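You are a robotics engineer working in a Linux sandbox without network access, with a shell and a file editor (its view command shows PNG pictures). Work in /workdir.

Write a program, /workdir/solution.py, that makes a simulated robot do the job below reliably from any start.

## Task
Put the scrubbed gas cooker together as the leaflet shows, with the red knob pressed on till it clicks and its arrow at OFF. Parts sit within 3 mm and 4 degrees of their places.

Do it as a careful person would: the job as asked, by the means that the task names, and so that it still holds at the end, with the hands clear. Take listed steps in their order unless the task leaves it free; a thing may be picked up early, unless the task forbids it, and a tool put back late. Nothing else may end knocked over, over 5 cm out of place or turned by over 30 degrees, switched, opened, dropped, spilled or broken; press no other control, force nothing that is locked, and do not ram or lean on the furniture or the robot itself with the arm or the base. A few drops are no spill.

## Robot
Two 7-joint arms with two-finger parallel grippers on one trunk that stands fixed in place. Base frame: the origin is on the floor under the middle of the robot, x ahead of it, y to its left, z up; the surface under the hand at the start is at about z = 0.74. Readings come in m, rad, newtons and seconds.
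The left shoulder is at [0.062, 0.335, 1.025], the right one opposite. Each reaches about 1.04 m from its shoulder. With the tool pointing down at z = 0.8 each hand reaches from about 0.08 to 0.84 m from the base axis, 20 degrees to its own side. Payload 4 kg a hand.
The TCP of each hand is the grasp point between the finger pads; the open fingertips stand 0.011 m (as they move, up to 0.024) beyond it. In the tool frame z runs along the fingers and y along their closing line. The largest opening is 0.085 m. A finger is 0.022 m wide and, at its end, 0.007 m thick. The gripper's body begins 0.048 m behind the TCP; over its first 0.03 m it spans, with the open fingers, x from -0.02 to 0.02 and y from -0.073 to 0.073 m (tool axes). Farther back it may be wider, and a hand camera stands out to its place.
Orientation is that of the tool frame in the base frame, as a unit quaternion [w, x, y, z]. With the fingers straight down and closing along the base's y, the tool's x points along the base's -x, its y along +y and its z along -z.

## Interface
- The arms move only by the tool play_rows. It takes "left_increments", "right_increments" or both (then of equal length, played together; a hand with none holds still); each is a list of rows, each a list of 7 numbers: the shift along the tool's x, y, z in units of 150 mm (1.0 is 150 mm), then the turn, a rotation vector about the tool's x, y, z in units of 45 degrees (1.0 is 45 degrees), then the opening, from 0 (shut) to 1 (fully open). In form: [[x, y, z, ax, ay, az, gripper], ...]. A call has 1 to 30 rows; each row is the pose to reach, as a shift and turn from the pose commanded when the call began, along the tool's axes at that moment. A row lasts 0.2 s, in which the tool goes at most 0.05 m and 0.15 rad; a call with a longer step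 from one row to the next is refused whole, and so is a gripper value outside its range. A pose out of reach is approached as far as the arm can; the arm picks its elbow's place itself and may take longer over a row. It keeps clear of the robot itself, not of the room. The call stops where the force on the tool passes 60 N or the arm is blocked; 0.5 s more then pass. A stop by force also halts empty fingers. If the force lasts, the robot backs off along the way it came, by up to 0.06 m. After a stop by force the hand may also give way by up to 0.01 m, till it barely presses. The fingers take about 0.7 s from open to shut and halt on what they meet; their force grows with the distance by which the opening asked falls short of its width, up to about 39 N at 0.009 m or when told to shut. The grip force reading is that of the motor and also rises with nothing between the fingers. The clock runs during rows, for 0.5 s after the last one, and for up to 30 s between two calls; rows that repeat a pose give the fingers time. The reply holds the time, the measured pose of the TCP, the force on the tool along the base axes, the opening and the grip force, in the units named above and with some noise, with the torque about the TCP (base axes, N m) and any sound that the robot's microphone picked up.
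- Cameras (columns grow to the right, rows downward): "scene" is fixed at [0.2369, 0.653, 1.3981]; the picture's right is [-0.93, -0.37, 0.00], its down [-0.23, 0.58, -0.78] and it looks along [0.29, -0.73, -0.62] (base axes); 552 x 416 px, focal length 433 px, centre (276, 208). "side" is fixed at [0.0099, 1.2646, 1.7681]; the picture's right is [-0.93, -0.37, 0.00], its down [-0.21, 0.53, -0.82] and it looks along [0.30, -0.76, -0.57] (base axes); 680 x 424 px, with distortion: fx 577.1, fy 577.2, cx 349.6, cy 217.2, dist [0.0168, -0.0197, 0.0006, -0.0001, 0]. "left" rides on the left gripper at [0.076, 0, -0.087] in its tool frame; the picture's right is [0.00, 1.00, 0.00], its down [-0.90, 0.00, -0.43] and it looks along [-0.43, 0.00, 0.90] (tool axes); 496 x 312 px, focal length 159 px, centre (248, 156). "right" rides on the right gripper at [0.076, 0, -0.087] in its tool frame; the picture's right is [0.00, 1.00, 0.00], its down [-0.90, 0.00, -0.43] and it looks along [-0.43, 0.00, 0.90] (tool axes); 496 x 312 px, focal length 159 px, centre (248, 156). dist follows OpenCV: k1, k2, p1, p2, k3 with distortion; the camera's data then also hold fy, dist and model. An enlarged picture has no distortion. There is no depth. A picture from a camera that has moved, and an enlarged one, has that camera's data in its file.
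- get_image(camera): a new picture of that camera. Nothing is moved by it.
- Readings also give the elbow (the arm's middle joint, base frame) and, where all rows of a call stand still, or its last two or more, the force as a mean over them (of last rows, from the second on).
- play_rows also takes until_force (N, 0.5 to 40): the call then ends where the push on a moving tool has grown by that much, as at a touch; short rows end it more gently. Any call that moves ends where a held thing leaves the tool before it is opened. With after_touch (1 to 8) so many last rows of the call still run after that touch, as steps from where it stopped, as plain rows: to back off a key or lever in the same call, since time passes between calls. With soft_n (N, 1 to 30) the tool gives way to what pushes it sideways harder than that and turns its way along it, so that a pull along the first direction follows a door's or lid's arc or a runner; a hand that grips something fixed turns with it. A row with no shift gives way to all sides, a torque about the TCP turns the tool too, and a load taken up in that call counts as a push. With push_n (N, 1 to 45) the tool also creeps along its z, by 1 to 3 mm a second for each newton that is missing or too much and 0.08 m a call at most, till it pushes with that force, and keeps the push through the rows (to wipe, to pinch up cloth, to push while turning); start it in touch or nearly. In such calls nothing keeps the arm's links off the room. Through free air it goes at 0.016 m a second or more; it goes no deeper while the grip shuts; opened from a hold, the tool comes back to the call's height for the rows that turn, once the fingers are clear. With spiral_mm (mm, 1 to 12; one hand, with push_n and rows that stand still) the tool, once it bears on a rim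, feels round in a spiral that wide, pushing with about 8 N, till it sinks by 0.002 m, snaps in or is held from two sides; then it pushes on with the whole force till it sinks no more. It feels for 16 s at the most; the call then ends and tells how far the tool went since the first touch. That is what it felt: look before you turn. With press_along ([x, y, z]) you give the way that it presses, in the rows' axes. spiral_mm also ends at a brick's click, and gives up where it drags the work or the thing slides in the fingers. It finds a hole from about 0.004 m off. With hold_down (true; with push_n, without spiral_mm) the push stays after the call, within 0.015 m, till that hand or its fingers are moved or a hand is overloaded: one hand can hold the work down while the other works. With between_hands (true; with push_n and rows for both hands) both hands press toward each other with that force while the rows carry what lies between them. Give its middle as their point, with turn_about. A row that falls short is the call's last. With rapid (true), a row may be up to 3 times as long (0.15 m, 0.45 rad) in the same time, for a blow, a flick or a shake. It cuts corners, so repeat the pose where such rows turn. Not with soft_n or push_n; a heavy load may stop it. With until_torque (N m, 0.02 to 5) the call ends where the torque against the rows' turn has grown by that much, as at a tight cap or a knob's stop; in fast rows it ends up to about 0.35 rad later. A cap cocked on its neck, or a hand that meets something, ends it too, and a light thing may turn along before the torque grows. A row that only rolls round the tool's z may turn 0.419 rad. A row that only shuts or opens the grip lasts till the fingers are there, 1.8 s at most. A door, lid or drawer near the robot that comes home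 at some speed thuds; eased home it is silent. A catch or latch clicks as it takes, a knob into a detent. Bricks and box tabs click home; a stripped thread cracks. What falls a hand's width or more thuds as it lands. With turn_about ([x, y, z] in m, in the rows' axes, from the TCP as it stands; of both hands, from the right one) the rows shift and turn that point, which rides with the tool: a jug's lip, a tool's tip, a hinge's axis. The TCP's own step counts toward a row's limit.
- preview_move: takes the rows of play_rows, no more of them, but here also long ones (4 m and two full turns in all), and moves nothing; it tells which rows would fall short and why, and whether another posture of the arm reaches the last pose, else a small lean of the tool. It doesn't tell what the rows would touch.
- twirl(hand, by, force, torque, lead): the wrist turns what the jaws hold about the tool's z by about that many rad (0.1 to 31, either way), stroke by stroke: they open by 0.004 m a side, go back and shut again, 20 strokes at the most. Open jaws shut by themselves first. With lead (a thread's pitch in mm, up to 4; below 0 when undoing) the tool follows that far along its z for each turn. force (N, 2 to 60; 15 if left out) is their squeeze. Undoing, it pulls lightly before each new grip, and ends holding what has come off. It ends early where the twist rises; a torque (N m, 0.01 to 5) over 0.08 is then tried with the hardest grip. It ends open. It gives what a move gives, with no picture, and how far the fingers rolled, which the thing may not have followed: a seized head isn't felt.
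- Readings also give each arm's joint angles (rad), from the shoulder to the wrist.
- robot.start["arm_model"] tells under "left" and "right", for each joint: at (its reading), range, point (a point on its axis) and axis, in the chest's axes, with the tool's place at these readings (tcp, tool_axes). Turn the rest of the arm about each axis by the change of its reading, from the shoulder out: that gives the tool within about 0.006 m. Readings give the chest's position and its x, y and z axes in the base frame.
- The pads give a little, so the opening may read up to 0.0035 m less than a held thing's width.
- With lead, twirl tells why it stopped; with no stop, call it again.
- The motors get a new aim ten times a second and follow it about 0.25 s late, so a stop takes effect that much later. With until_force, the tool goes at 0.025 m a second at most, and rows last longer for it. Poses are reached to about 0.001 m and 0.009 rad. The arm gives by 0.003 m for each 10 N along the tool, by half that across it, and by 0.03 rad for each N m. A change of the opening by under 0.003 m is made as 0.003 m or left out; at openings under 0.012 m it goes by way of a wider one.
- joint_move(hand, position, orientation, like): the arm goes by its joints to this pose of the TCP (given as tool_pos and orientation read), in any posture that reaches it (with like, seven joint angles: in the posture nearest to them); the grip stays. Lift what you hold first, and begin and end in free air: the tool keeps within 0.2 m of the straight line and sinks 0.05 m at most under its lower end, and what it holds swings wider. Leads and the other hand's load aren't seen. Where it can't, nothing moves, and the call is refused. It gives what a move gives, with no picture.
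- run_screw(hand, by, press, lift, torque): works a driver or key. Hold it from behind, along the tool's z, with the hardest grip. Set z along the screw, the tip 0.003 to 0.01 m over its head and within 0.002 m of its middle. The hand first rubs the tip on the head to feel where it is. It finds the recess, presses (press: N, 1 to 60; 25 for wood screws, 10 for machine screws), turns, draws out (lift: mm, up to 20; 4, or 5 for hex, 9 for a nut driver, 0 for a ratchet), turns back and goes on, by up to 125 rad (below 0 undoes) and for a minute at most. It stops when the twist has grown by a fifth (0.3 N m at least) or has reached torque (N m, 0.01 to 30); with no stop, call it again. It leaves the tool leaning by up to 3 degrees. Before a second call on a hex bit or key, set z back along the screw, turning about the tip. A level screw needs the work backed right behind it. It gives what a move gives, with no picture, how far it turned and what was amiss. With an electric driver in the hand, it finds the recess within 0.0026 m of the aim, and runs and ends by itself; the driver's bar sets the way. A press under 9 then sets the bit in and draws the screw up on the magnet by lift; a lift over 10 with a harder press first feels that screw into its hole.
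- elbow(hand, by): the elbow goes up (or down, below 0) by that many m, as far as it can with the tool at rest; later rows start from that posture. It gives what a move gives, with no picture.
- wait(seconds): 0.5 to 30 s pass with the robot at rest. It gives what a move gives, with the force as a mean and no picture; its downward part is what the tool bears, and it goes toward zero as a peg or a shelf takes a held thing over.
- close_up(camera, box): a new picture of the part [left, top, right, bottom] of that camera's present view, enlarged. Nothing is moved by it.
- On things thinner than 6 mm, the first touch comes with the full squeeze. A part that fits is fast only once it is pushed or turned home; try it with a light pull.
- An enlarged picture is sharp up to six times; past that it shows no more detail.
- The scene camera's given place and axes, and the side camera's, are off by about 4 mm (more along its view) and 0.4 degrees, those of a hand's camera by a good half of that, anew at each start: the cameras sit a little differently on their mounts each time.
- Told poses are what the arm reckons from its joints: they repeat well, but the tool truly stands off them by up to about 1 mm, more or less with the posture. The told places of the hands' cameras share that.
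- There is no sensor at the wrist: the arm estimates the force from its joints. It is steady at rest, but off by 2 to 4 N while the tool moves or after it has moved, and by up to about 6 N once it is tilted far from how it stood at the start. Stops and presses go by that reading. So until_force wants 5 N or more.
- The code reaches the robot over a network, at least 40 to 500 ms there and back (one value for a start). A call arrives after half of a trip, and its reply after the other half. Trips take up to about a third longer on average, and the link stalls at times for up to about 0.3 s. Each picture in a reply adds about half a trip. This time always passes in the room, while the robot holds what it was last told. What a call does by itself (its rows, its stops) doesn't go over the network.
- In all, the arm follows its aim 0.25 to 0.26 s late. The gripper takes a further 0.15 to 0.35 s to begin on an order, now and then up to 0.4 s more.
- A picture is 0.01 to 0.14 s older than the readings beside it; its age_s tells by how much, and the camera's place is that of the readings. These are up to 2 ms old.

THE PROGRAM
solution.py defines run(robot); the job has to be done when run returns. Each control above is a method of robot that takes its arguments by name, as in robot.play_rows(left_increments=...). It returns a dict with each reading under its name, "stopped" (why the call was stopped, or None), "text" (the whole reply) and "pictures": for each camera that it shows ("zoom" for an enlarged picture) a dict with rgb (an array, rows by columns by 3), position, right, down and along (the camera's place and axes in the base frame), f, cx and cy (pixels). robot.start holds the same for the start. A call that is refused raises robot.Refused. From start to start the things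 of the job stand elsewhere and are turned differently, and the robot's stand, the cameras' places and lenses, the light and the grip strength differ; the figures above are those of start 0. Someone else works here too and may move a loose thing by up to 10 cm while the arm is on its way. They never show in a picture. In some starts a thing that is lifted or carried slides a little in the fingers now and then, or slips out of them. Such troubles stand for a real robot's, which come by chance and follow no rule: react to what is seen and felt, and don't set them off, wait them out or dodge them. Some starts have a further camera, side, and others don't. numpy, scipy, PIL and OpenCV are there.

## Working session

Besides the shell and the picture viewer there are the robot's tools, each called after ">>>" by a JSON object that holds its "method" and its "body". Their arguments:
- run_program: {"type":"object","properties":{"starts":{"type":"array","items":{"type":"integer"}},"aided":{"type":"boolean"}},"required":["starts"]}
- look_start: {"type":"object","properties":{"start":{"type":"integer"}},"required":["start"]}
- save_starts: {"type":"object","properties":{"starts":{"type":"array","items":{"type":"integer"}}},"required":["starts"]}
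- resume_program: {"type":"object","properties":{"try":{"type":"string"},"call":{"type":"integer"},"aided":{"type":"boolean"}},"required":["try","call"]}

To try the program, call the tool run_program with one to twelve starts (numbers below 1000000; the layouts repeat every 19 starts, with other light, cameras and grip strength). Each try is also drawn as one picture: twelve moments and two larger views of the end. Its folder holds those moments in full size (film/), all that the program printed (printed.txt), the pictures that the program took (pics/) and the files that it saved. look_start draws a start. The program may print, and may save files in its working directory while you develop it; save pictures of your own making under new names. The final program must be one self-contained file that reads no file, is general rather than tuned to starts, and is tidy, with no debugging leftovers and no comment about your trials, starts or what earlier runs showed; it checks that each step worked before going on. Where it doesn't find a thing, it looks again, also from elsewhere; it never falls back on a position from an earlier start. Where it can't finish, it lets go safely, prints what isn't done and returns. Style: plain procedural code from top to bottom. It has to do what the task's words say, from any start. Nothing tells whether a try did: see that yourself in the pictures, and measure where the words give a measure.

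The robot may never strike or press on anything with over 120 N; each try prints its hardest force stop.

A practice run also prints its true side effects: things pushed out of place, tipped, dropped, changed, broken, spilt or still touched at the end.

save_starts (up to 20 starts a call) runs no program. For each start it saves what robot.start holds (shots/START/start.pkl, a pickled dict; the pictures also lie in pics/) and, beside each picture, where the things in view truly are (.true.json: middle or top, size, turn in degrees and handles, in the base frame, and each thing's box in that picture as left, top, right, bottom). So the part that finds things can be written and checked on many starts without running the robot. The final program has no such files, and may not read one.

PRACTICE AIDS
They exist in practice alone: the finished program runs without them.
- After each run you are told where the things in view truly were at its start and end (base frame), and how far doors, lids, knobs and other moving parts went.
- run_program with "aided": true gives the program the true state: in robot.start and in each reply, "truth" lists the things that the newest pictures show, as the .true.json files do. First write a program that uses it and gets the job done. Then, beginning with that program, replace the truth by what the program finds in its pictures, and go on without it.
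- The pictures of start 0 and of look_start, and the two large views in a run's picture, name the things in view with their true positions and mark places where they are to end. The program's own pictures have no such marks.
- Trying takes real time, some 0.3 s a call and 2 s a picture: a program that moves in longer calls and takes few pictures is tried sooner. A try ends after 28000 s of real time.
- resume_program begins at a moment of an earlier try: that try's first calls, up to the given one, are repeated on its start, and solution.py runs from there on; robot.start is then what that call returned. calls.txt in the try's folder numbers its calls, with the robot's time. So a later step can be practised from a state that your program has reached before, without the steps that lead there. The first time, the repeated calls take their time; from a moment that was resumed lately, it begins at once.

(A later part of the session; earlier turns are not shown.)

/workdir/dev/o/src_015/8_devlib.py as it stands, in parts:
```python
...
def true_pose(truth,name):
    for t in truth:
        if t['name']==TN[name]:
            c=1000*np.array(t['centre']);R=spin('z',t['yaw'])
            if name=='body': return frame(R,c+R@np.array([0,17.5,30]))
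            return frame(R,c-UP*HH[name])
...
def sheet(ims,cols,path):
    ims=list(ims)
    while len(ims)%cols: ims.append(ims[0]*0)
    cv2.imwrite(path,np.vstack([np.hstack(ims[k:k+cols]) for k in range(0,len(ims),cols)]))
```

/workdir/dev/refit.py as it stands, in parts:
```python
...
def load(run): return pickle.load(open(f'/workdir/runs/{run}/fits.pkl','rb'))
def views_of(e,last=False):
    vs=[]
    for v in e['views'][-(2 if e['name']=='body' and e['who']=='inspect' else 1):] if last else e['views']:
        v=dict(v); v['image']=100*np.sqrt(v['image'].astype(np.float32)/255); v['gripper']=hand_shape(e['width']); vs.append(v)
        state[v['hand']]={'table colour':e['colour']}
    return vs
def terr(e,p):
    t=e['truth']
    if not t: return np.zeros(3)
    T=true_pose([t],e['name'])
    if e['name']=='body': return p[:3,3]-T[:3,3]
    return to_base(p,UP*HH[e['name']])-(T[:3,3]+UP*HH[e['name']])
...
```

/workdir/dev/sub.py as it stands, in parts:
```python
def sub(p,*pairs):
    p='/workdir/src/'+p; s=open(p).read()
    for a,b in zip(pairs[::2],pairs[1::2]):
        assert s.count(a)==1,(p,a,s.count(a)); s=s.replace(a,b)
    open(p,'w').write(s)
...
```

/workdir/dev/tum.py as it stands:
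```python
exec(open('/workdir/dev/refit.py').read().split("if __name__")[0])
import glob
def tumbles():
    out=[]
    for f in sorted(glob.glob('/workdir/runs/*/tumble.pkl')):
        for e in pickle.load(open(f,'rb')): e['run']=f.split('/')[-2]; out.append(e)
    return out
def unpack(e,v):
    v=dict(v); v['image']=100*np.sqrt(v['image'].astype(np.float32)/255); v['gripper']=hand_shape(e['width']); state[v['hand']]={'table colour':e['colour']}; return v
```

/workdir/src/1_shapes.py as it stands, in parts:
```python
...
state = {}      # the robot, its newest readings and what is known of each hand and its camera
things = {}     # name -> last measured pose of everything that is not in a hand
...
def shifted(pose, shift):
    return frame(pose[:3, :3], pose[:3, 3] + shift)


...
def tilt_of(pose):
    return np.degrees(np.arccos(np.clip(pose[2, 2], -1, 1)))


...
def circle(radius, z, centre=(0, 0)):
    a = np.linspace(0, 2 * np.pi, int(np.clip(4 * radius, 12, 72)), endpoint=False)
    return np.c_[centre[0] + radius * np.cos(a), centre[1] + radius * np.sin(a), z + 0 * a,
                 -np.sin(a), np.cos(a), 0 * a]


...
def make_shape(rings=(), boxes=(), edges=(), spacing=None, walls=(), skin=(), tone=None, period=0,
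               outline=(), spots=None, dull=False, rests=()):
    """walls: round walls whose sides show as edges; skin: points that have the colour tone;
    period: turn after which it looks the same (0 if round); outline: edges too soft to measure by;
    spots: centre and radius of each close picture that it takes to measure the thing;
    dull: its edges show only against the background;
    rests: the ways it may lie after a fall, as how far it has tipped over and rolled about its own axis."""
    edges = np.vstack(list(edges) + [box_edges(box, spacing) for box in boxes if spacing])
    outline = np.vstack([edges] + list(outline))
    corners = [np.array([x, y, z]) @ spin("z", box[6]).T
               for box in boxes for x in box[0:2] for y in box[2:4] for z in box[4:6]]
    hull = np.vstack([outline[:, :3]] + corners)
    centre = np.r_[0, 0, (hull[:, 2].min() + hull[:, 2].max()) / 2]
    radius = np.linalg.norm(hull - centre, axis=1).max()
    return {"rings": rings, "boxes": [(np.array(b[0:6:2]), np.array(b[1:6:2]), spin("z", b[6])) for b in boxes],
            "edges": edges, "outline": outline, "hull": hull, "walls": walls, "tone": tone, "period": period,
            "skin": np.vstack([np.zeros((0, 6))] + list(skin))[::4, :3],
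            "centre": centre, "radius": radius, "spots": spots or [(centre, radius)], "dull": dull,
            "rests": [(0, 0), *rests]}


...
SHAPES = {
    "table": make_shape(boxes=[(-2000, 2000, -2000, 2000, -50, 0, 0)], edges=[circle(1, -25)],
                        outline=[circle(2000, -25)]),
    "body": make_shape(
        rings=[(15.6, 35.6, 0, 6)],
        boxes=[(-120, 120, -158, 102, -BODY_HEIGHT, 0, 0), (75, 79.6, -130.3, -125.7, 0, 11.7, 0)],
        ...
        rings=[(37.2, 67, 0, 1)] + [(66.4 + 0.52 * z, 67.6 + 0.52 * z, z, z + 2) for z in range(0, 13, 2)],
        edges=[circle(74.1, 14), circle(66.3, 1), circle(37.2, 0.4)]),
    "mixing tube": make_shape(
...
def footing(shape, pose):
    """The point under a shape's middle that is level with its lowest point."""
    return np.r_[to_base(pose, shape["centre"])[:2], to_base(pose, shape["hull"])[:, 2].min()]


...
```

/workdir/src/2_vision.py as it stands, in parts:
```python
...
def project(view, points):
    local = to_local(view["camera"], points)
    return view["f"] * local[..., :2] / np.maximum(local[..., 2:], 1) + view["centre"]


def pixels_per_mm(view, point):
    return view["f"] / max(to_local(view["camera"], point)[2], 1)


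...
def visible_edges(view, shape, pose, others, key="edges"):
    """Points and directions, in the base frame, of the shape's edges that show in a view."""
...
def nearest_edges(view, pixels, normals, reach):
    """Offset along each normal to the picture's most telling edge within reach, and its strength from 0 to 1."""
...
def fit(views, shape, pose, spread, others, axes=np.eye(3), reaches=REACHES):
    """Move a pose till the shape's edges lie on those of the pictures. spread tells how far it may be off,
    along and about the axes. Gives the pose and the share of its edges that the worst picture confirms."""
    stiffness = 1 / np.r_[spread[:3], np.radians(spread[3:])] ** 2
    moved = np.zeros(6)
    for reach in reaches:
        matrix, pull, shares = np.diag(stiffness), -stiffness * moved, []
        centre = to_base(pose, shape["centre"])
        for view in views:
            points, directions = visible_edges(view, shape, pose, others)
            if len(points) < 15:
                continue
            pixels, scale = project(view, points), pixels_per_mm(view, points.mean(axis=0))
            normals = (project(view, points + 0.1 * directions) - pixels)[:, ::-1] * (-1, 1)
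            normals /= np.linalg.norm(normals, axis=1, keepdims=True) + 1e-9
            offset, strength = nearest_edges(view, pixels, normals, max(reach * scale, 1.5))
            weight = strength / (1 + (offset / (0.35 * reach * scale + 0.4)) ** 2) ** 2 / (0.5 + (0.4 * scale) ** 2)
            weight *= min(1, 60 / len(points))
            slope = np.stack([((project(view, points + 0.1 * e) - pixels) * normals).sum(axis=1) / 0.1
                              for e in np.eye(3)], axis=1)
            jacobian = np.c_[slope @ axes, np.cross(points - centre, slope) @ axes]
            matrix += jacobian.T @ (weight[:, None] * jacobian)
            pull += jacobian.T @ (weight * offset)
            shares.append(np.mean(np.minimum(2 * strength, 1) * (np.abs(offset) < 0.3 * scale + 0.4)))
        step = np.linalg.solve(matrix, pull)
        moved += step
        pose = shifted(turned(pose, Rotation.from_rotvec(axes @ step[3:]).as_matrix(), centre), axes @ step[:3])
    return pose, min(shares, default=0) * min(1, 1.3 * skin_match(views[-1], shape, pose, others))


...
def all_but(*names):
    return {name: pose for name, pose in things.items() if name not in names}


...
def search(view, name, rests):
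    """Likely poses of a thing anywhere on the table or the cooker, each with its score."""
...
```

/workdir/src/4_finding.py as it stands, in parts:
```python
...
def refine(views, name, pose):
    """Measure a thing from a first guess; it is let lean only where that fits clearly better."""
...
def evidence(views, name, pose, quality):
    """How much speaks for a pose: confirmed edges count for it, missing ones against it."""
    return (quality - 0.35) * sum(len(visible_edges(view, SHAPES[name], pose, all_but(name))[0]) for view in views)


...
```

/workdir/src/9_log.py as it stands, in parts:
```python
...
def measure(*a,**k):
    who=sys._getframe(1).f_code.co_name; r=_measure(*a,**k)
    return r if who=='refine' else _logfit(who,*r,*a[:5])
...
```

View /workdir/dev/m.png

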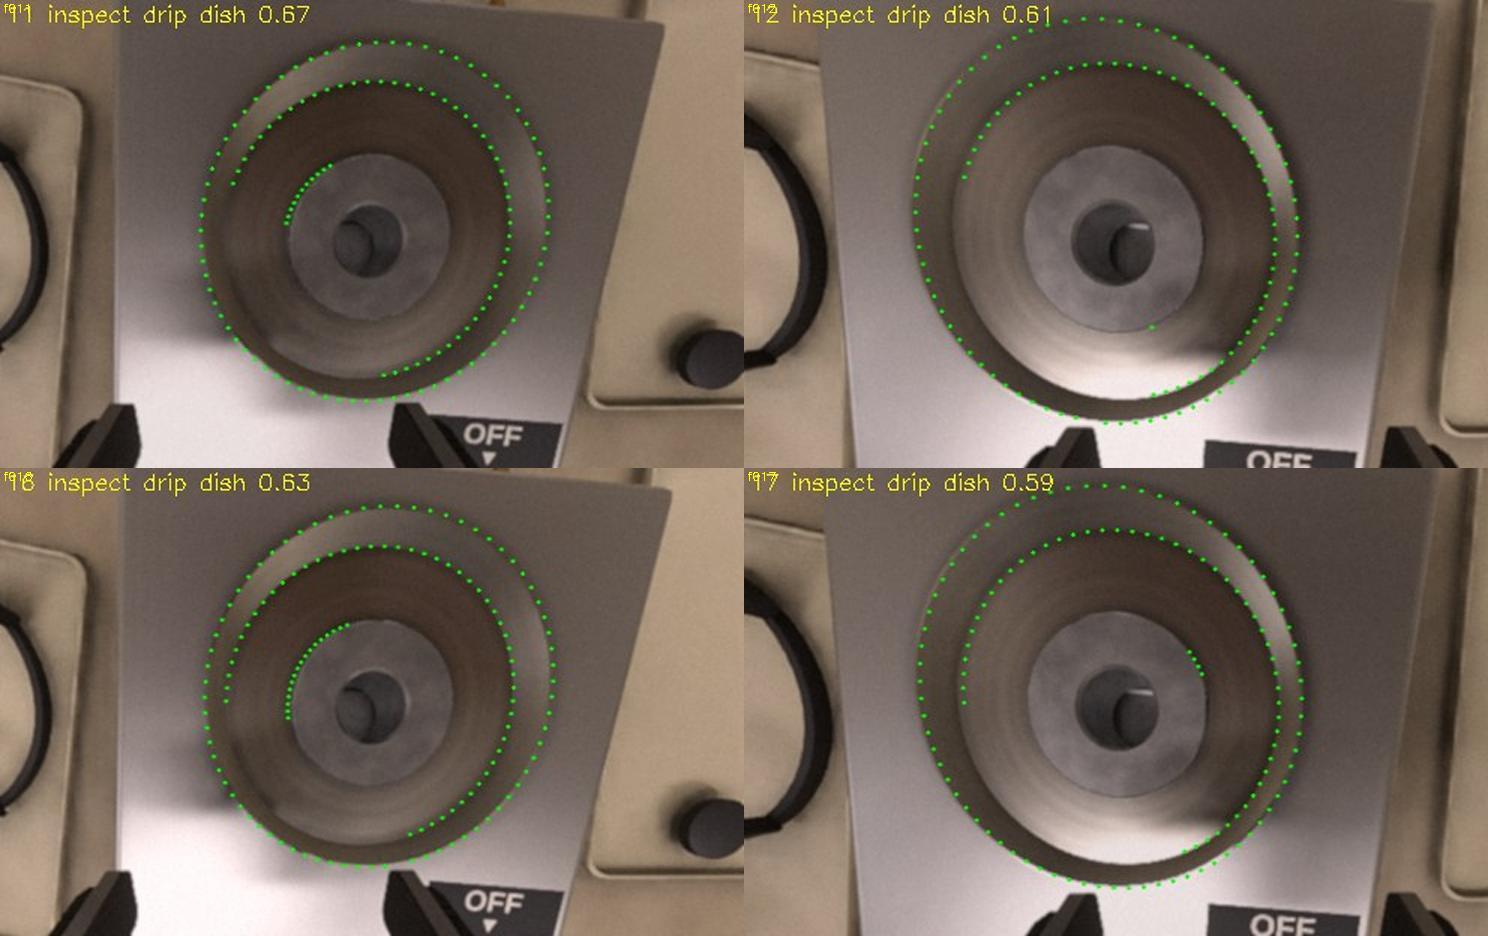

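```bash
cd /workdir && cat > dev/t_lean.py <<'EOF'
exec(open('/workdir/dev/tum.py').read())
exec(compile(open('/workdir/src/4_finding.py').read(),'find','exec'))
state['fitted']=[]
F=load('021_start25')
for k in (11,12,16,17):
    e=F[k]; vs=views_of(e); name=e['name']; sh=SHAPES[name]; things.clear(); things.update(e['others'])
    T=true_pose([e['truth']],name); p0=shifted(T,(0,0,-1.5))
    p,q=measure(vs,sh,p0,(2.5,2.5,2.5,.01,.01,2.5),all_but(name))
    l,b=measure(vs,sh,p,(3,3,3,6,6,4),all_but(name),tries=25)
    print(k,'level q %.2f ev %.0f'%(q,evidence(vs,name,p,q)),terr(e,p),'foot',footing(sh,p)[2]-things['body'][2,3],'| lean q %.2f ev %.0f tilt %.1f'%(b,evidence(vs,name,l,b),tilt_of(l)),terr(e,l),'foot',footing(sh,l)[2]-things['body'][2,3])
EOF
python3 dev/t_lean.py; grep -h "inspect.*drip dish" runs/02[01]*/log.txt | grep -E " 8[12][0-9]\.[0-9]\]" | sed 's/.*q=/q=/' | awk '{print $1, $(NF-9), $(NF-8), $(NF-7),$(NF-6),$(NF-5),$(NF-4)}' | head -50
```

```text
11 level q 0.47 ev 21 [ 1.1 -0.8 -2.3] foot 0.024650142663290353 | lean q 0.65 ev 38 tilt 2.6 [ 0.9 -1.7 -3.9] foot -3.933353791720265
12 level q 0.60 ev 38 [ 0.6 -0.8 -1.2] foot 1.1698581296125212 | lean q 0.65 ev 49 tilt 1.5 [ 0.4 -0.2 -0.5] foot 0.7579264105593211
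16 level q 0.46 ev 19 [ 1.2 -1.1 -2.4] foot -0.3561913037502791 | lean q 0.65 ev 35 tilt 3.0 [ 0.6 -1.7 -4.1] foot -4.940734041160795
17 level q 0.66 ev 51 [ 1.1 -1.2 -0.5] foot 1.5073412487803353 | lean q 0.67 ev 53 tilt 1.4 [ 0.7 -0.7  0.1] foot 1.1083871413127326
q=0.55 0.0 err [ 1.4 1.2 -0.5]
q=0.62 0.0 err [ 1.4 1.2 -0.5]
q=0.70 0.0 err [ 2.4 -0.6 0.2]
q=0.62 0.0 err [ 2.4 -0.6 0.2]
q=0.55 tilt 0.0 err [1.2 1. 0.2]
q=0.60 tilt 0.0 err [1.2 1. 0.2]
q=0.66 tilt 0.0 err [-1. -0.8 -0.9]
q=0.59 tilt 0.0 err [-1. -0.8 -0.9]
q=0.58 tilt 0.0 err [-1.2 1.8 -0.1]
q=0.66 tilt 0.0 err [-1.2 1.8 -0.1]
q=0.54 tilt 0.0 err [-0.9 -0.6 -0.8]
q=0.49 tilt 0.0 err [-0.9 -0.6 -0.8]
q=0.48 tilt 0.0 err [2.1 0.1 0.1]
q=0.47 tilt 0.0 err [2.1 0.1 0.1]
q=0.61 0.0 err [ 1.8 -0.7 -0.3]
q=0.64 0.0 err [ 1.8 -0.7 -0.3]
q=0.63 tilt 0.0 err [1.3 0.8 0.3]
q=0.61 tilt 0.0 err [1.3 0.8 0.3]
q=0.60 tilt 0.0 err [-0.7 -0.6 -0.8]
q=0.63 tilt 0.0 err [-0.7 -0.6 -0.8]
q=0.71 tilt 0.0 err [0.2 0.1 0.4]
q=0.59 tilt 0.0 err [0.2 0.1 0.4]
q=0.55 0.0 err [ 1.1 -1.7 -0.6]
q=0.60 0.0 err [ 1.1 -1.7 -0.6]
q=0.66 tilt 0.0 err [-0.6 1.1 -0.6]
q=0.65 tilt 0.0 err [-0.6 1.1 -0.6]
q=0.58 tilt 0.0 err [-1.9 -0. -1.3]
q=0.60 tilt 0.0 err [-1.9 -0. -1.3]
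q=0.67 3.3 err [ 0.4 -0.3 -2.8]
q=0.61 3.3 err [ 0.4 -0.3 -2.8]
q=0.63 2.8 err [ 0.5 -1.1 -2.6]
q=0.59 2.8 err [ 0.5 -1.1 -2.6]
q=0.56 tilt 0.0 err [-0.8 0.4 -0.9]
q=0.57 tilt 0.0 err [-0.8 0.4 -0.9]
q=0.56 tilt 0.0 err [-0.8 0.9 -1.4]
q=0.54 tilt 0.0 err [-0.8 0.9 -1.4]
```

```bash
cd /workdir && cat > dev/qstat.py <<'EOF'
import re,glob,sys,numpy as np
R={}
for a in sys.argv[1:]:
  for f in sorted(glob.glob('/workdir/runs/'+a+'*/log.txt')):
    for l in open(f):
        m=re.search(r'fit#(\d+) (\w+(?: agreed)?) (left|right) (.*) q=([\d.]+) \[(.*?)\]',l)
        if m:
            z=float(m[6].split()[-1])
            R.setdefault((m[4],m[2],'high' if z>800 else 'low'),[]).append((float(m[5]),f.split('/')[-2]+':'+m[1]))
for k in sorted(R):
    r=sorted(R[k]); print(k,len(r),'med %.2f'%np.median([q for q,_ in r]),' '.join('%.2f(%s)'%(q,w.replace('_start','s')) for q,w in r[:3]))
EOF
python3 dev/qstat.py 020 021
```

```text
('body', 'NOT agreed', 'low') 1 med 0.00 0.00(020s17:2)
('body', 'inspect', 'low') 82 med 0.90 0.46(020s10:39) 0.58(021s25:55) 0.60(020s10:35)
('body', 'measure_guide', 'low') 59 med 0.94 0.80(021s23:70) 0.80(021s25:9) 0.81(021s22:18)
('brass flame ring', 'NOT agreed', 'low') 1 med 0.00 0.00(021s19:22)
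('brass flame ring', 'inspect', 'high') 76 med 0.92 0.75(020s9:29) 0.79(021s25:40) 0.82(021s23:53)
('brass flame ring', 'inspect', 'low') 42 med 0.89 0.80(021s22:22) 0.81(020s17:23) 0.81(021s25:27)
('brass flame ring', 'measure_guide', 'high') 39 med 0.92 0.85(020s9:44) 0.87(021s21:36) 0.88(020s14:42)
('brass flame ring', 'measure_load', 'high') 38 med 0.95 0.91(020s3:26) 0.91(021s22:26) 0.91(021s27:28)
('brass flame ring', 'measure_load', 'low') 20 med 0.93 0.88(021s25:30) 0.91(020s18:25) 0.91(020s3:25)
('brass flame ring', 'pick_up', 'low') 21 med 0.96 0.00(020s10:24) 0.90(021s22:24) 0.90(021s27:24)
('burner cap', 'NOT agreed', 'high') 1 med 0.00 0.00(021s26:37)
('burner cap', 'inspect', 'high') 40 med 0.99 0.78(020s18:39) 0.92(020s17:39) 0.93(021s25:49)
('burner cap', 'inspect', 'low') 40 med 0.98 0.88(020s3:31) 0.88(021s22:31) 0.88(021s23:31)
('burner cap', 'measure_load', 'high') 43 med 0.98 0.85(021s10:35) 0.85(021s25:48) 0.86(021s10:37)
('burner cap', 'measure_load', 'low') 20 med 1.00 0.93(020s3:34) 0.96(021s22:34) 0.97(021s27:34)
('burner cap', 'pick_up', 'high') 1 med 1.00 1.00(021s26:40)
('burner cap', 'pick_up', 'low') 20 med 0.97 0.89(021s26:33) 0.92(020s17:34) 0.92(020s9:33)
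('drip dish', 'inspect', 'high') 42 med 0.60 0.47(020s9:12) 0.48(020s9:11) 0.49(020s3:12)
('drip dish', 'inspect', 'low') 42 med 0.85 0.72(021s25:4) 0.75(021s28:4) 0.76(021s24:4)
('drip dish', 'measure_load', 'high') 40 med 0.87 0.75(021s22:8) 0.78(021s22:10) 0.80(020s9:10)
('drip dish', 'measure_load', 'low') 21 med 0.81 0.69(020s0:7) 0.70(020s3:7) 0.72(020s17:8)
('drip dish', 'pick_up', 'high') 1 med 0.38 0.38(021s25:13)
('drip dish', 'pick_up', 'low') 21 med 0.85 0.78(021s19:6) 0.78(021s25:6) 0.79(020s10:6)
('mixing tube', 'inspect', 'high') 40 med 0.86 0.79(020s9:20) 0.81(021s22:21) 0.82(020s9:21)
('mixing tube', 'inspect', 'low') 40 med 0.87 0.82(020s0:14) 0.82(021s22:14) 0.82(021s25:18)
('mixing tube', 'measure_guide', 'high') 19 med 0.94 0.76(021s22:27) 0.89(020s3:27) 0.89(021s28:27)
('mixing tube', 'measure_load', 'high') 40 med 0.92 0.88(021s25:22) 0.89(020s9:17) 0.90(020s14:23)
('mixing tube', 'measure_load', 'low') 20 med 0.90 0.79(020s9:16) 0.83(021s25:21) 0.86(021s28:16)
('mixing tube', 'pick_up', 'low') 20 med 0.93 0.87(020s9:15) 0.89(021s25:20) 0.91(020s3:15)
('pot stand', 'NOT agreed', 'low') 6 med 0.00 0.00(021s25:68) 0.00(021s25:69) 0.00(021s25:70)
('pot stand', 'inspect', 'high') 76 med 0.94 0.76(021s25:94) 0.80(021s22:65) 0.83(021s25:81)
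('pot stand', 'inspect', 'low') 48 med 0.90 0.79(021s22:40) 0.81(021s22:45) 0.83(021s22:41)
('pot stand', 'measure_guide', 'high') 19 med 0.90 0.83(021s19:57) 0.83(021s20:56) 0.83(021s23:59)
('pot stand', 'measure_load', 'high') 39 med 0.85 0.75(021s19:47) 0.76(021s21:46) 0.77(021s19:45)
('pot stand', 'measure_load', 'low') 20 med 0.90 0.84(021s22:48) 0.85(020s18:43) 0.85(021s19:44)
('pot stand', 'pick_up', 'low') 24 med 0.92 0.85(021s19:43) 0.88(021s22:47) 0.88(021s25:58)
('red knob', 'inspect', 'high') 38 med 0.95 0.90(020s0:69) 0.90(021s23:72) 0.91(021s19:70)
('red knob', 'inspect', 'low') 38 med 0.92 0.88(021s20:63) 0.88(021s22:68) 0.89(021s21:63)
('red knob', 'measure_load', 'high') 38 med 0.93 0.88(021s10:68) 0.89(021s25:100) 0.89(021s25:102)
('red knob', 'measure_load', 'low') 19 med 0.96 0.90(021s21:65) 0.91(020s0:65) 0.91(020s18:65)
('red knob', 'pick_up', 'low') 19 med 0.96 0.92(020s0:64) 0.92(021s10:64) 0.93(021s22:69)
('tea pan ring', 'inspect', 'high') 38 med 0.90 0.82(020s18:59) 0.83(021s22:64) 0.84(021s22:63)
('tea pan ring', 'inspect', 'low') 42 med 0.97 0.90(021s28:51) 0.91(020s18:51) 0.91(021s22:56)
('tea pan ring', 'measure_load', 'high') 38 med 0.94 0.89(020s17:56) 0.89(021s22:62) 0.90(020s18:55)
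('tea pan ring', 'measure_load', 'low') 21 med 0.99 0.97(021s10:54) 0.97(021s19:55) 0.98(020s15:54)
('tea pan ring', 'pick_up', 'low') 21 med 0.97 0.91(020s9:67) 0.91(021s26:65) 0.93(021s26:71)
('tips', 'calibrate', 'high') 40 med 1.00 0.98(020s17:1) 1.00(020s0:0) 1.00(020s0:1)
```

```bash
cd /workdir && cat > dev/t_dish.py <<'EOF'
exec(open('/workdir/dev/tum.py').read())
exec(compile(open('/workdir/src/4_finding.py').read(),'find','exec'))
state['fitted']=[]; ims=[]
for run,k in (('020_start9',11),('020_start9',12),('020_start3',12),('021_start25',11)):
    e=load(run)[k]; vs=views_of(e); v=vs[0]; name=e['name']; sh=SHAPES[name]; things.clear(); things.update(e['others'])
    T=true_pose([e['truth']],name); p0=shifted(T,(0,0,-1.5))
    p,q=measure(vs,sh,p0,(2.5,2.5,2.5,.01,.01,2.5),all_but(name))
    pts,d=visible_edges(v,sh,p,all_but(name)); px=project(v,pts); sc=pixels_per_mm(v,pts.mean(0))
    n=(project(v,pts+.1*d)-px)[:,::-1]*(-1,1); n/=np.linalg.norm(n,axis=1,keepdims=True)
    off,st=nearest_edges(v,px,n,max(.5*sc,1.5))
    im=((v['image']/100)**2*255).clip(0,255).astype(np.uint8)[...,::-1]; im=cv2.resize(im,None,fx=2,fy=2,interpolation=cv2.INTER_CUBIC)
    for u,o,s in zip(px,off,st):
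        c=(0,255,0) if s>.4 and abs(o)<.3*sc+.4 else (0,255,255) if s<=.4 else (0,0,255)
        cv2.circle(im,tuple(int(round(x)) for x in (u+.5)*2-.5),1,c,-1)
    print(run,k,q,sc,v['grain'],len(pts)); ims.append(im[:,130:-130])
sheet(ims,2,'/workdir/dev/m.png')
EOF
python3 dev/t_dish.py
```

```text
020_start9 11 0.54971063 1.4682788521278205 0.4506041 173
020_start9 12 0.4735507 1.6410151552540526 0.41078126 166
020_start3 12 0.59053546 1.7115232405334204 0.40794027 166
021_start25 11 0.4700021 1.4729303317088156 0.3904629 173
```

View /workdir/dev/m.png

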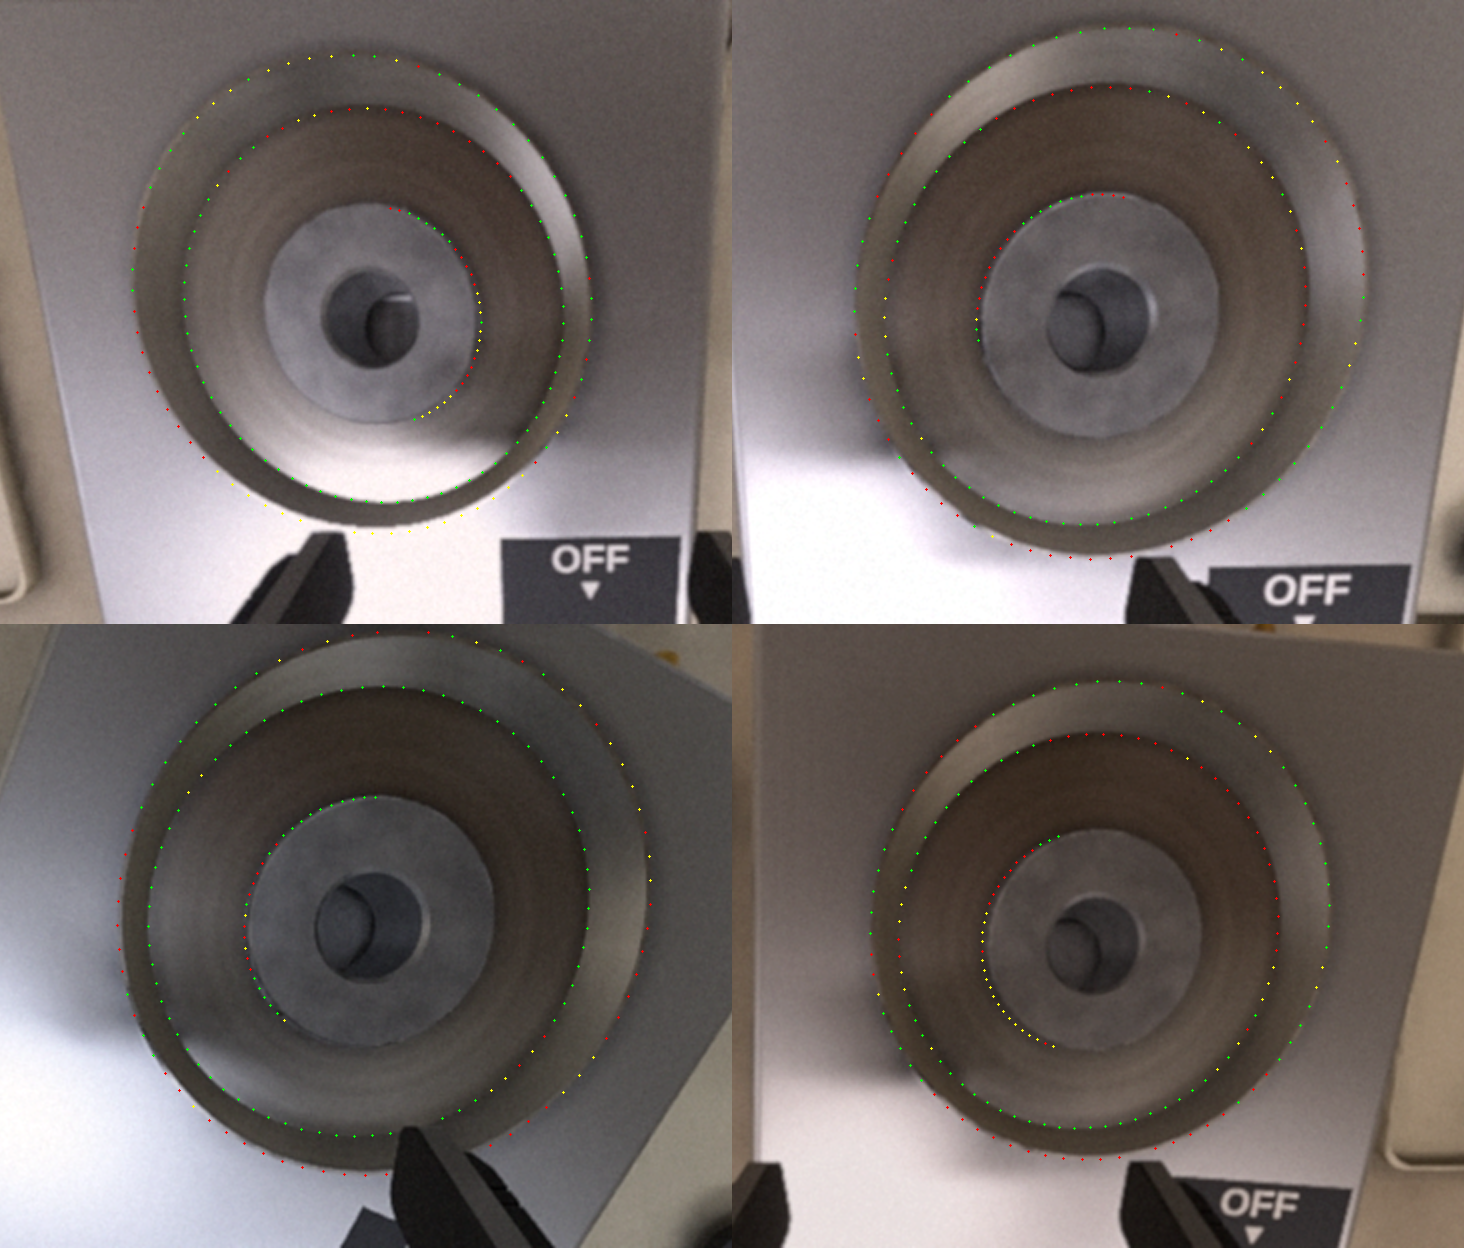

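```bash
cd /workdir && cat dev/lib.py dev/sub.py && python3 - <<'EOF'
exec(open('/workdir/dev/sub.py').read())
sub('src/1_shapes.py','''               outline=(), spots=None, dull=False, rests=()):''','''               outline=(), spots=None, dull=False, fuzz=0.3, rests=()):''',
'''    dull: its edges show only against the background;
''','''    dull: its edges show only against the background; fuzz: how far they may seem to lie from where they are;
''','''"dull": dull,
            "rests"''','''"dull": dull,
            "fuzz": fuzz, "rests"''',
'''circle(66.3, 1), circle(37.2, 0.4)]),''','''circle(66.3, 1), circle(37.2, 0.4)], fuzz=0.8),''')
sub('src/2_vision.py','(np.abs(offset) < 0.3 * scale + 0.4)))','(np.abs(offset) < shape["fuzz"] * scale + 0.4)))')
EOF
cat > dev/t_dish.py <<'EOF'
exec(open('/workdir/dev/tum.py').read())
exec(compile(open('/workdir/src/4_finding.py').read(),'find','exec'))
state['fitted']=[]; name='drip dish'; sh=SHAPES[name]; R={}
for d in sorted(glob.glob('/workdir/runs/02[01]*')):
    F=pickle.load(open(d+'/fits.pkl','rb')); seen=set()
    for k,e in enumerate(F):
        if e['who']!='inspect': continue
        kind=None
        if e['name']==name and e['out'][2,3]>790: kind='seated'; p0=shifted(true_pose([e['truth']],name),(0.5,-.5,-1.5))
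        elif e['name']=='body' and k<4: kind='bare'; p0=e['out']
        elif e['name']=='pot stand' and e['out'][2,3]<790: kind='stand'; p0=e['out']
        if not kind or (kind in seen and kind!='seated'): continue
        seen.add(kind)
        vs=views_of(e)[:1]; things.clear(); things.update(e['others'])
        if kind=='bare': things['body']=p0
        for fz in (0.3,0.6,0.8,1.0):
            sh['fuzz']=fz
            p,q=refine(vs,name,p0)
            R.setdefault((kind,fz),[]).append((q,tilt_of(p)))
    if len(R[('seated',.3)])>20 and time.process_time()>420: break
for k in sorted(R):
    r=np.array(R[k]); print(k,len(r),'q min %.2f med %.2f max %.2f'%(r[:,0].min(),np.median(r[:,0]),r[:,0].max()),'tilts',np.sort(r[:,1])[-3:])
EOF
timeout 560 python3 dev/t_dish.py
```

```text
import pickle,time,types,sys,os
for f in ['1_shapes','2_vision','3_motion']:
    exec(compile(open('/workdir/src/'+f+'.py').read(),f,'exec'))
exec(compile(open('/workdir/src/8_devlib.py').read(),'devlib','exec'))
def sub(p,*pairs):
    p='/workdir/src/'+p; s=open(p).read()
    for a,b in zip(pairs[::2],pairs[1::2]):
        assert s.count(a)==1,(p,a,s.count(a)); s=s.replace(a,b)
    open(p,'w').write(s)
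def redef(p,name,new):
    import re
    p='/workdir/src/'+p; s=open(p).read()
    m=re.search(r'^def '+name+r'\(.*?(?=^\n\n\S|\Z)',s,re.S|re.M); assert m,name
    open(p,'w').write(s[:m.start()]+new.strip('\n')+'\n'+s[m.end():] if new else s[:m.start()]+s[m.end()+2:])
('bare', 0.3) 20 q min 0.13 med 0.22 max 0.28 tilts [0. 0. 0.]
('bare', 0.6) 20 q min 0.13 med 0.22 max 0.28 tilts [0. 0. 0.]
('bare', 0.8) 20 q min 0.13 med 0.22 max 0.28 tilts [0. 0. 0.]
('bare', 1.0) 20 q min 0.13 med 0.22 max 0.28 tilts [0. 0. 0.]
('seated', 0.3) 42 q min 0.47 med 0.60 max 0.86 tilts [0.  2.6 3. ]
('seated', 0.6) 42 q min 0.47 med 0.60 max 0.86 tilts [0.  2.6 3. ]
('seated', 0.8) 42 q min 0.47 med 0.60 max 0.86 tilts [0.  2.6 3. ]
('seated', 1.0) 42 q min 0.47 med 0.60 max 0.86 tilts [0.  2.6 3. ]
('stand', 0.3) 19 q min 0.26 med 0.30 max 0.33 tilts [0. 0. 0.]
('stand', 0.6) 19 q min 0.26 med 0.30 max 0.33 tilts [0. 0. 0.]
('stand', 0.8) 19 q min 0.26 med 0.30 max 0.33 tilts [0. 0. 0.]
('stand', 1.0) 19 q min 0.26 med 0.30 max 0.33 tilts [0. 0. 0.]Traceback (most recent call last):
  File "<stdin>", line 2, in <module>
  File "<string>", line 2, in sub
FileNotFoundError: [Errno 2] No such file or directory: '/workdir/src/src/1_shapes.py'
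```

```bash
cd /workdir && python3 - <<'EOF'
exec(open('/workdir/dev/sub.py').read())
sub('1_shapes.py','''               outline=(), spots=None, dull=False, rests=()):''','''               outline=(), spots=None, dull=False, fuzz=0.3, rests=()):''',
'''    dull: its edges show only against the background;
''','''    dull: its edges show only against the background; fuzz: how far they may seem to lie from where they are;
''','''"dull": dull,
            "rests"''','''"dull": dull,
            "fuzz": fuzz, "rests"''',
'''circle(66.3, 1), circle(37.2, 0.4)]),''','''circle(66.3, 1), circle(37.2, 0.4)], fuzz=0.8),''')
sub('2_vision.py','(np.abs(offset) < 0.3 * scale + 0.4)))','(np.abs(offset) < shape["fuzz"] * scale + 0.4)))')
EOF
sed -i 's/(0.3,0.6,0.8,1.0)/(0.3,0.6,0.8,1.0,1.3)/' dev/t_dish.py; timeout 570 python3 dev/t_dish.py
```

```text
('bare', 0.3) 20 q min 0.13 med 0.22 max 0.28 tilts [0. 0. 0.]
('bare', 0.6) 20 q min 0.16 med 0.29 max 0.34 tilts [0. 0. 0.]
('bare', 0.8) 20 q min 0.25 med 0.32 max 0.35 tilts [0. 0. 0.]
('bare', 1.0) 20 q min 0.22 med 0.34 max 0.37 tilts [0. 0. 0.]
('bare', 1.3) 20 q min 0.22 med 0.34 max 0.37 tilts [0. 0. 0.]
('seated', 0.3) 42 q min 0.47 med 0.60 max 0.86 tilts [0.  2.6 3. ]
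('seated', 0.6) 42 q min 0.65 med 0.74 max 0.87 tilts [2.9 2.9 3.3]
('seated', 0.8) 42 q min 0.72 med 0.83 max 0.94 tilts [0.  2.9 2.9]
('seated', 1.0) 42 q min 0.78 med 0.90 max 0.97 tilts [0. 0. 0.]
('seated', 1.3) 42 q min 0.82 med 0.93 max 0.98 tilts [0. 0. 0.]
('stand', 0.3) 19 q min 0.26 med 0.30 max 0.33 tilts [0. 0. 0.]
('stand', 0.6) 19 q min 0.34 med 0.37 max 0.41 tilts [0. 0. 0.]
('stand', 0.8) 19 q min 0.37 med 0.40 max 0.45 tilts [0. 0. 0.]
('stand', 1.0) 19 q min 0.39 med 0.43 max 0.48 tilts [0. 0. 0.]
('stand', 1.3) 19 q min 0.41 med 0.46 max 0.52 tilts [0. 0. 0.]
```

```bash
cd /workdir && sed -i 's/fuzz=0.8/fuzz=1.0/' src/1_shapes.py && grep -h "inspect.* body" runs/02[01]*/log.txt | awk '{print $6}' | sort | head -24 | tr '\n' ' '; cat > dev/t_body.py <<'EOF'
exec(open('/workdir/dev/tum.py').read())
exec(compile(open('/workdir/src/4_finding.py').read(),'find','exec'))
state['fitted']=[]; ims=[]
for run,k in (('020_start10',39),('021_start25',55)):
    e=load(run)[k]; vs=views_of(e); name=e['name']; sh=SHAPES[name]; things.clear(); things.update(e['others'])
    p,q=measure(vs,sh,e['out'],(2.5,2.5,2.5,.01,.01,2.5),all_but(name))
    for v in vs:
        pts,d=visible_edges(v,sh,p,all_but(name)); px=project(v,pts); sc=pixels_per_mm(v,pts.mean(0))
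        n=(project(v,pts+.1*d)-px)[:,::-1]*(-1,1); n/=np.linalg.norm(n,axis=1,keepdims=True)
        off,st=nearest_edges(v,px,n,max(.5*sc,1.5))
        im=((v['image']/100)**2*255).clip(0,255).astype(np.uint8)[...,::-1]; im=cv2.resize(im,None,fx=1.5,fy=1.5,interpolation=cv2.INTER_CUBIC)
        for u,o,s in zip(px,off,st):
            c=(0,255,0) if s>.4 and abs(o)<.3*sc+.4 else (0,255,255) if s<=.4 else (0,0,255)
            cv2.circle(im,tuple(int(round(x)) for x in (u+.5)*1.5-.5),1,c,-1)
        print(run,k,q,sc,len(pts),terr(e,p)); ims.append(im)
sheet(ims,2,'/workdir/dev/m.png')
EOF
python3 dev/t_body.py
```

```text
q=0.46 q=0.58 q=0.60 q=0.64 q=0.71 q=0.71 q=0.72 q=0.73 q=0.74 q=0.77 q=0.78 q=0.79 q=0.79 q=0.79 q=0.82 q=0.82 q=0.82 q=0.83 q=0.83 q=0.85 q=0.86 q=0.86 q=0.86 q=0.86 020_start10 39 0.48426333 1.7177745959508726 130 [ 0.6 -0.3 -0.3]
020_start10 39 0.48426333 2.176850362897557 144 [ 0.6 -0.3 -0.3]
021_start25 55 0.627907 2.437556173259754 43 [ 0.9 -1.5 -1.9]
021_start25 55 0.627907 2.2720967925344513 126 [ 0.9 -1.5 -1.9]
```

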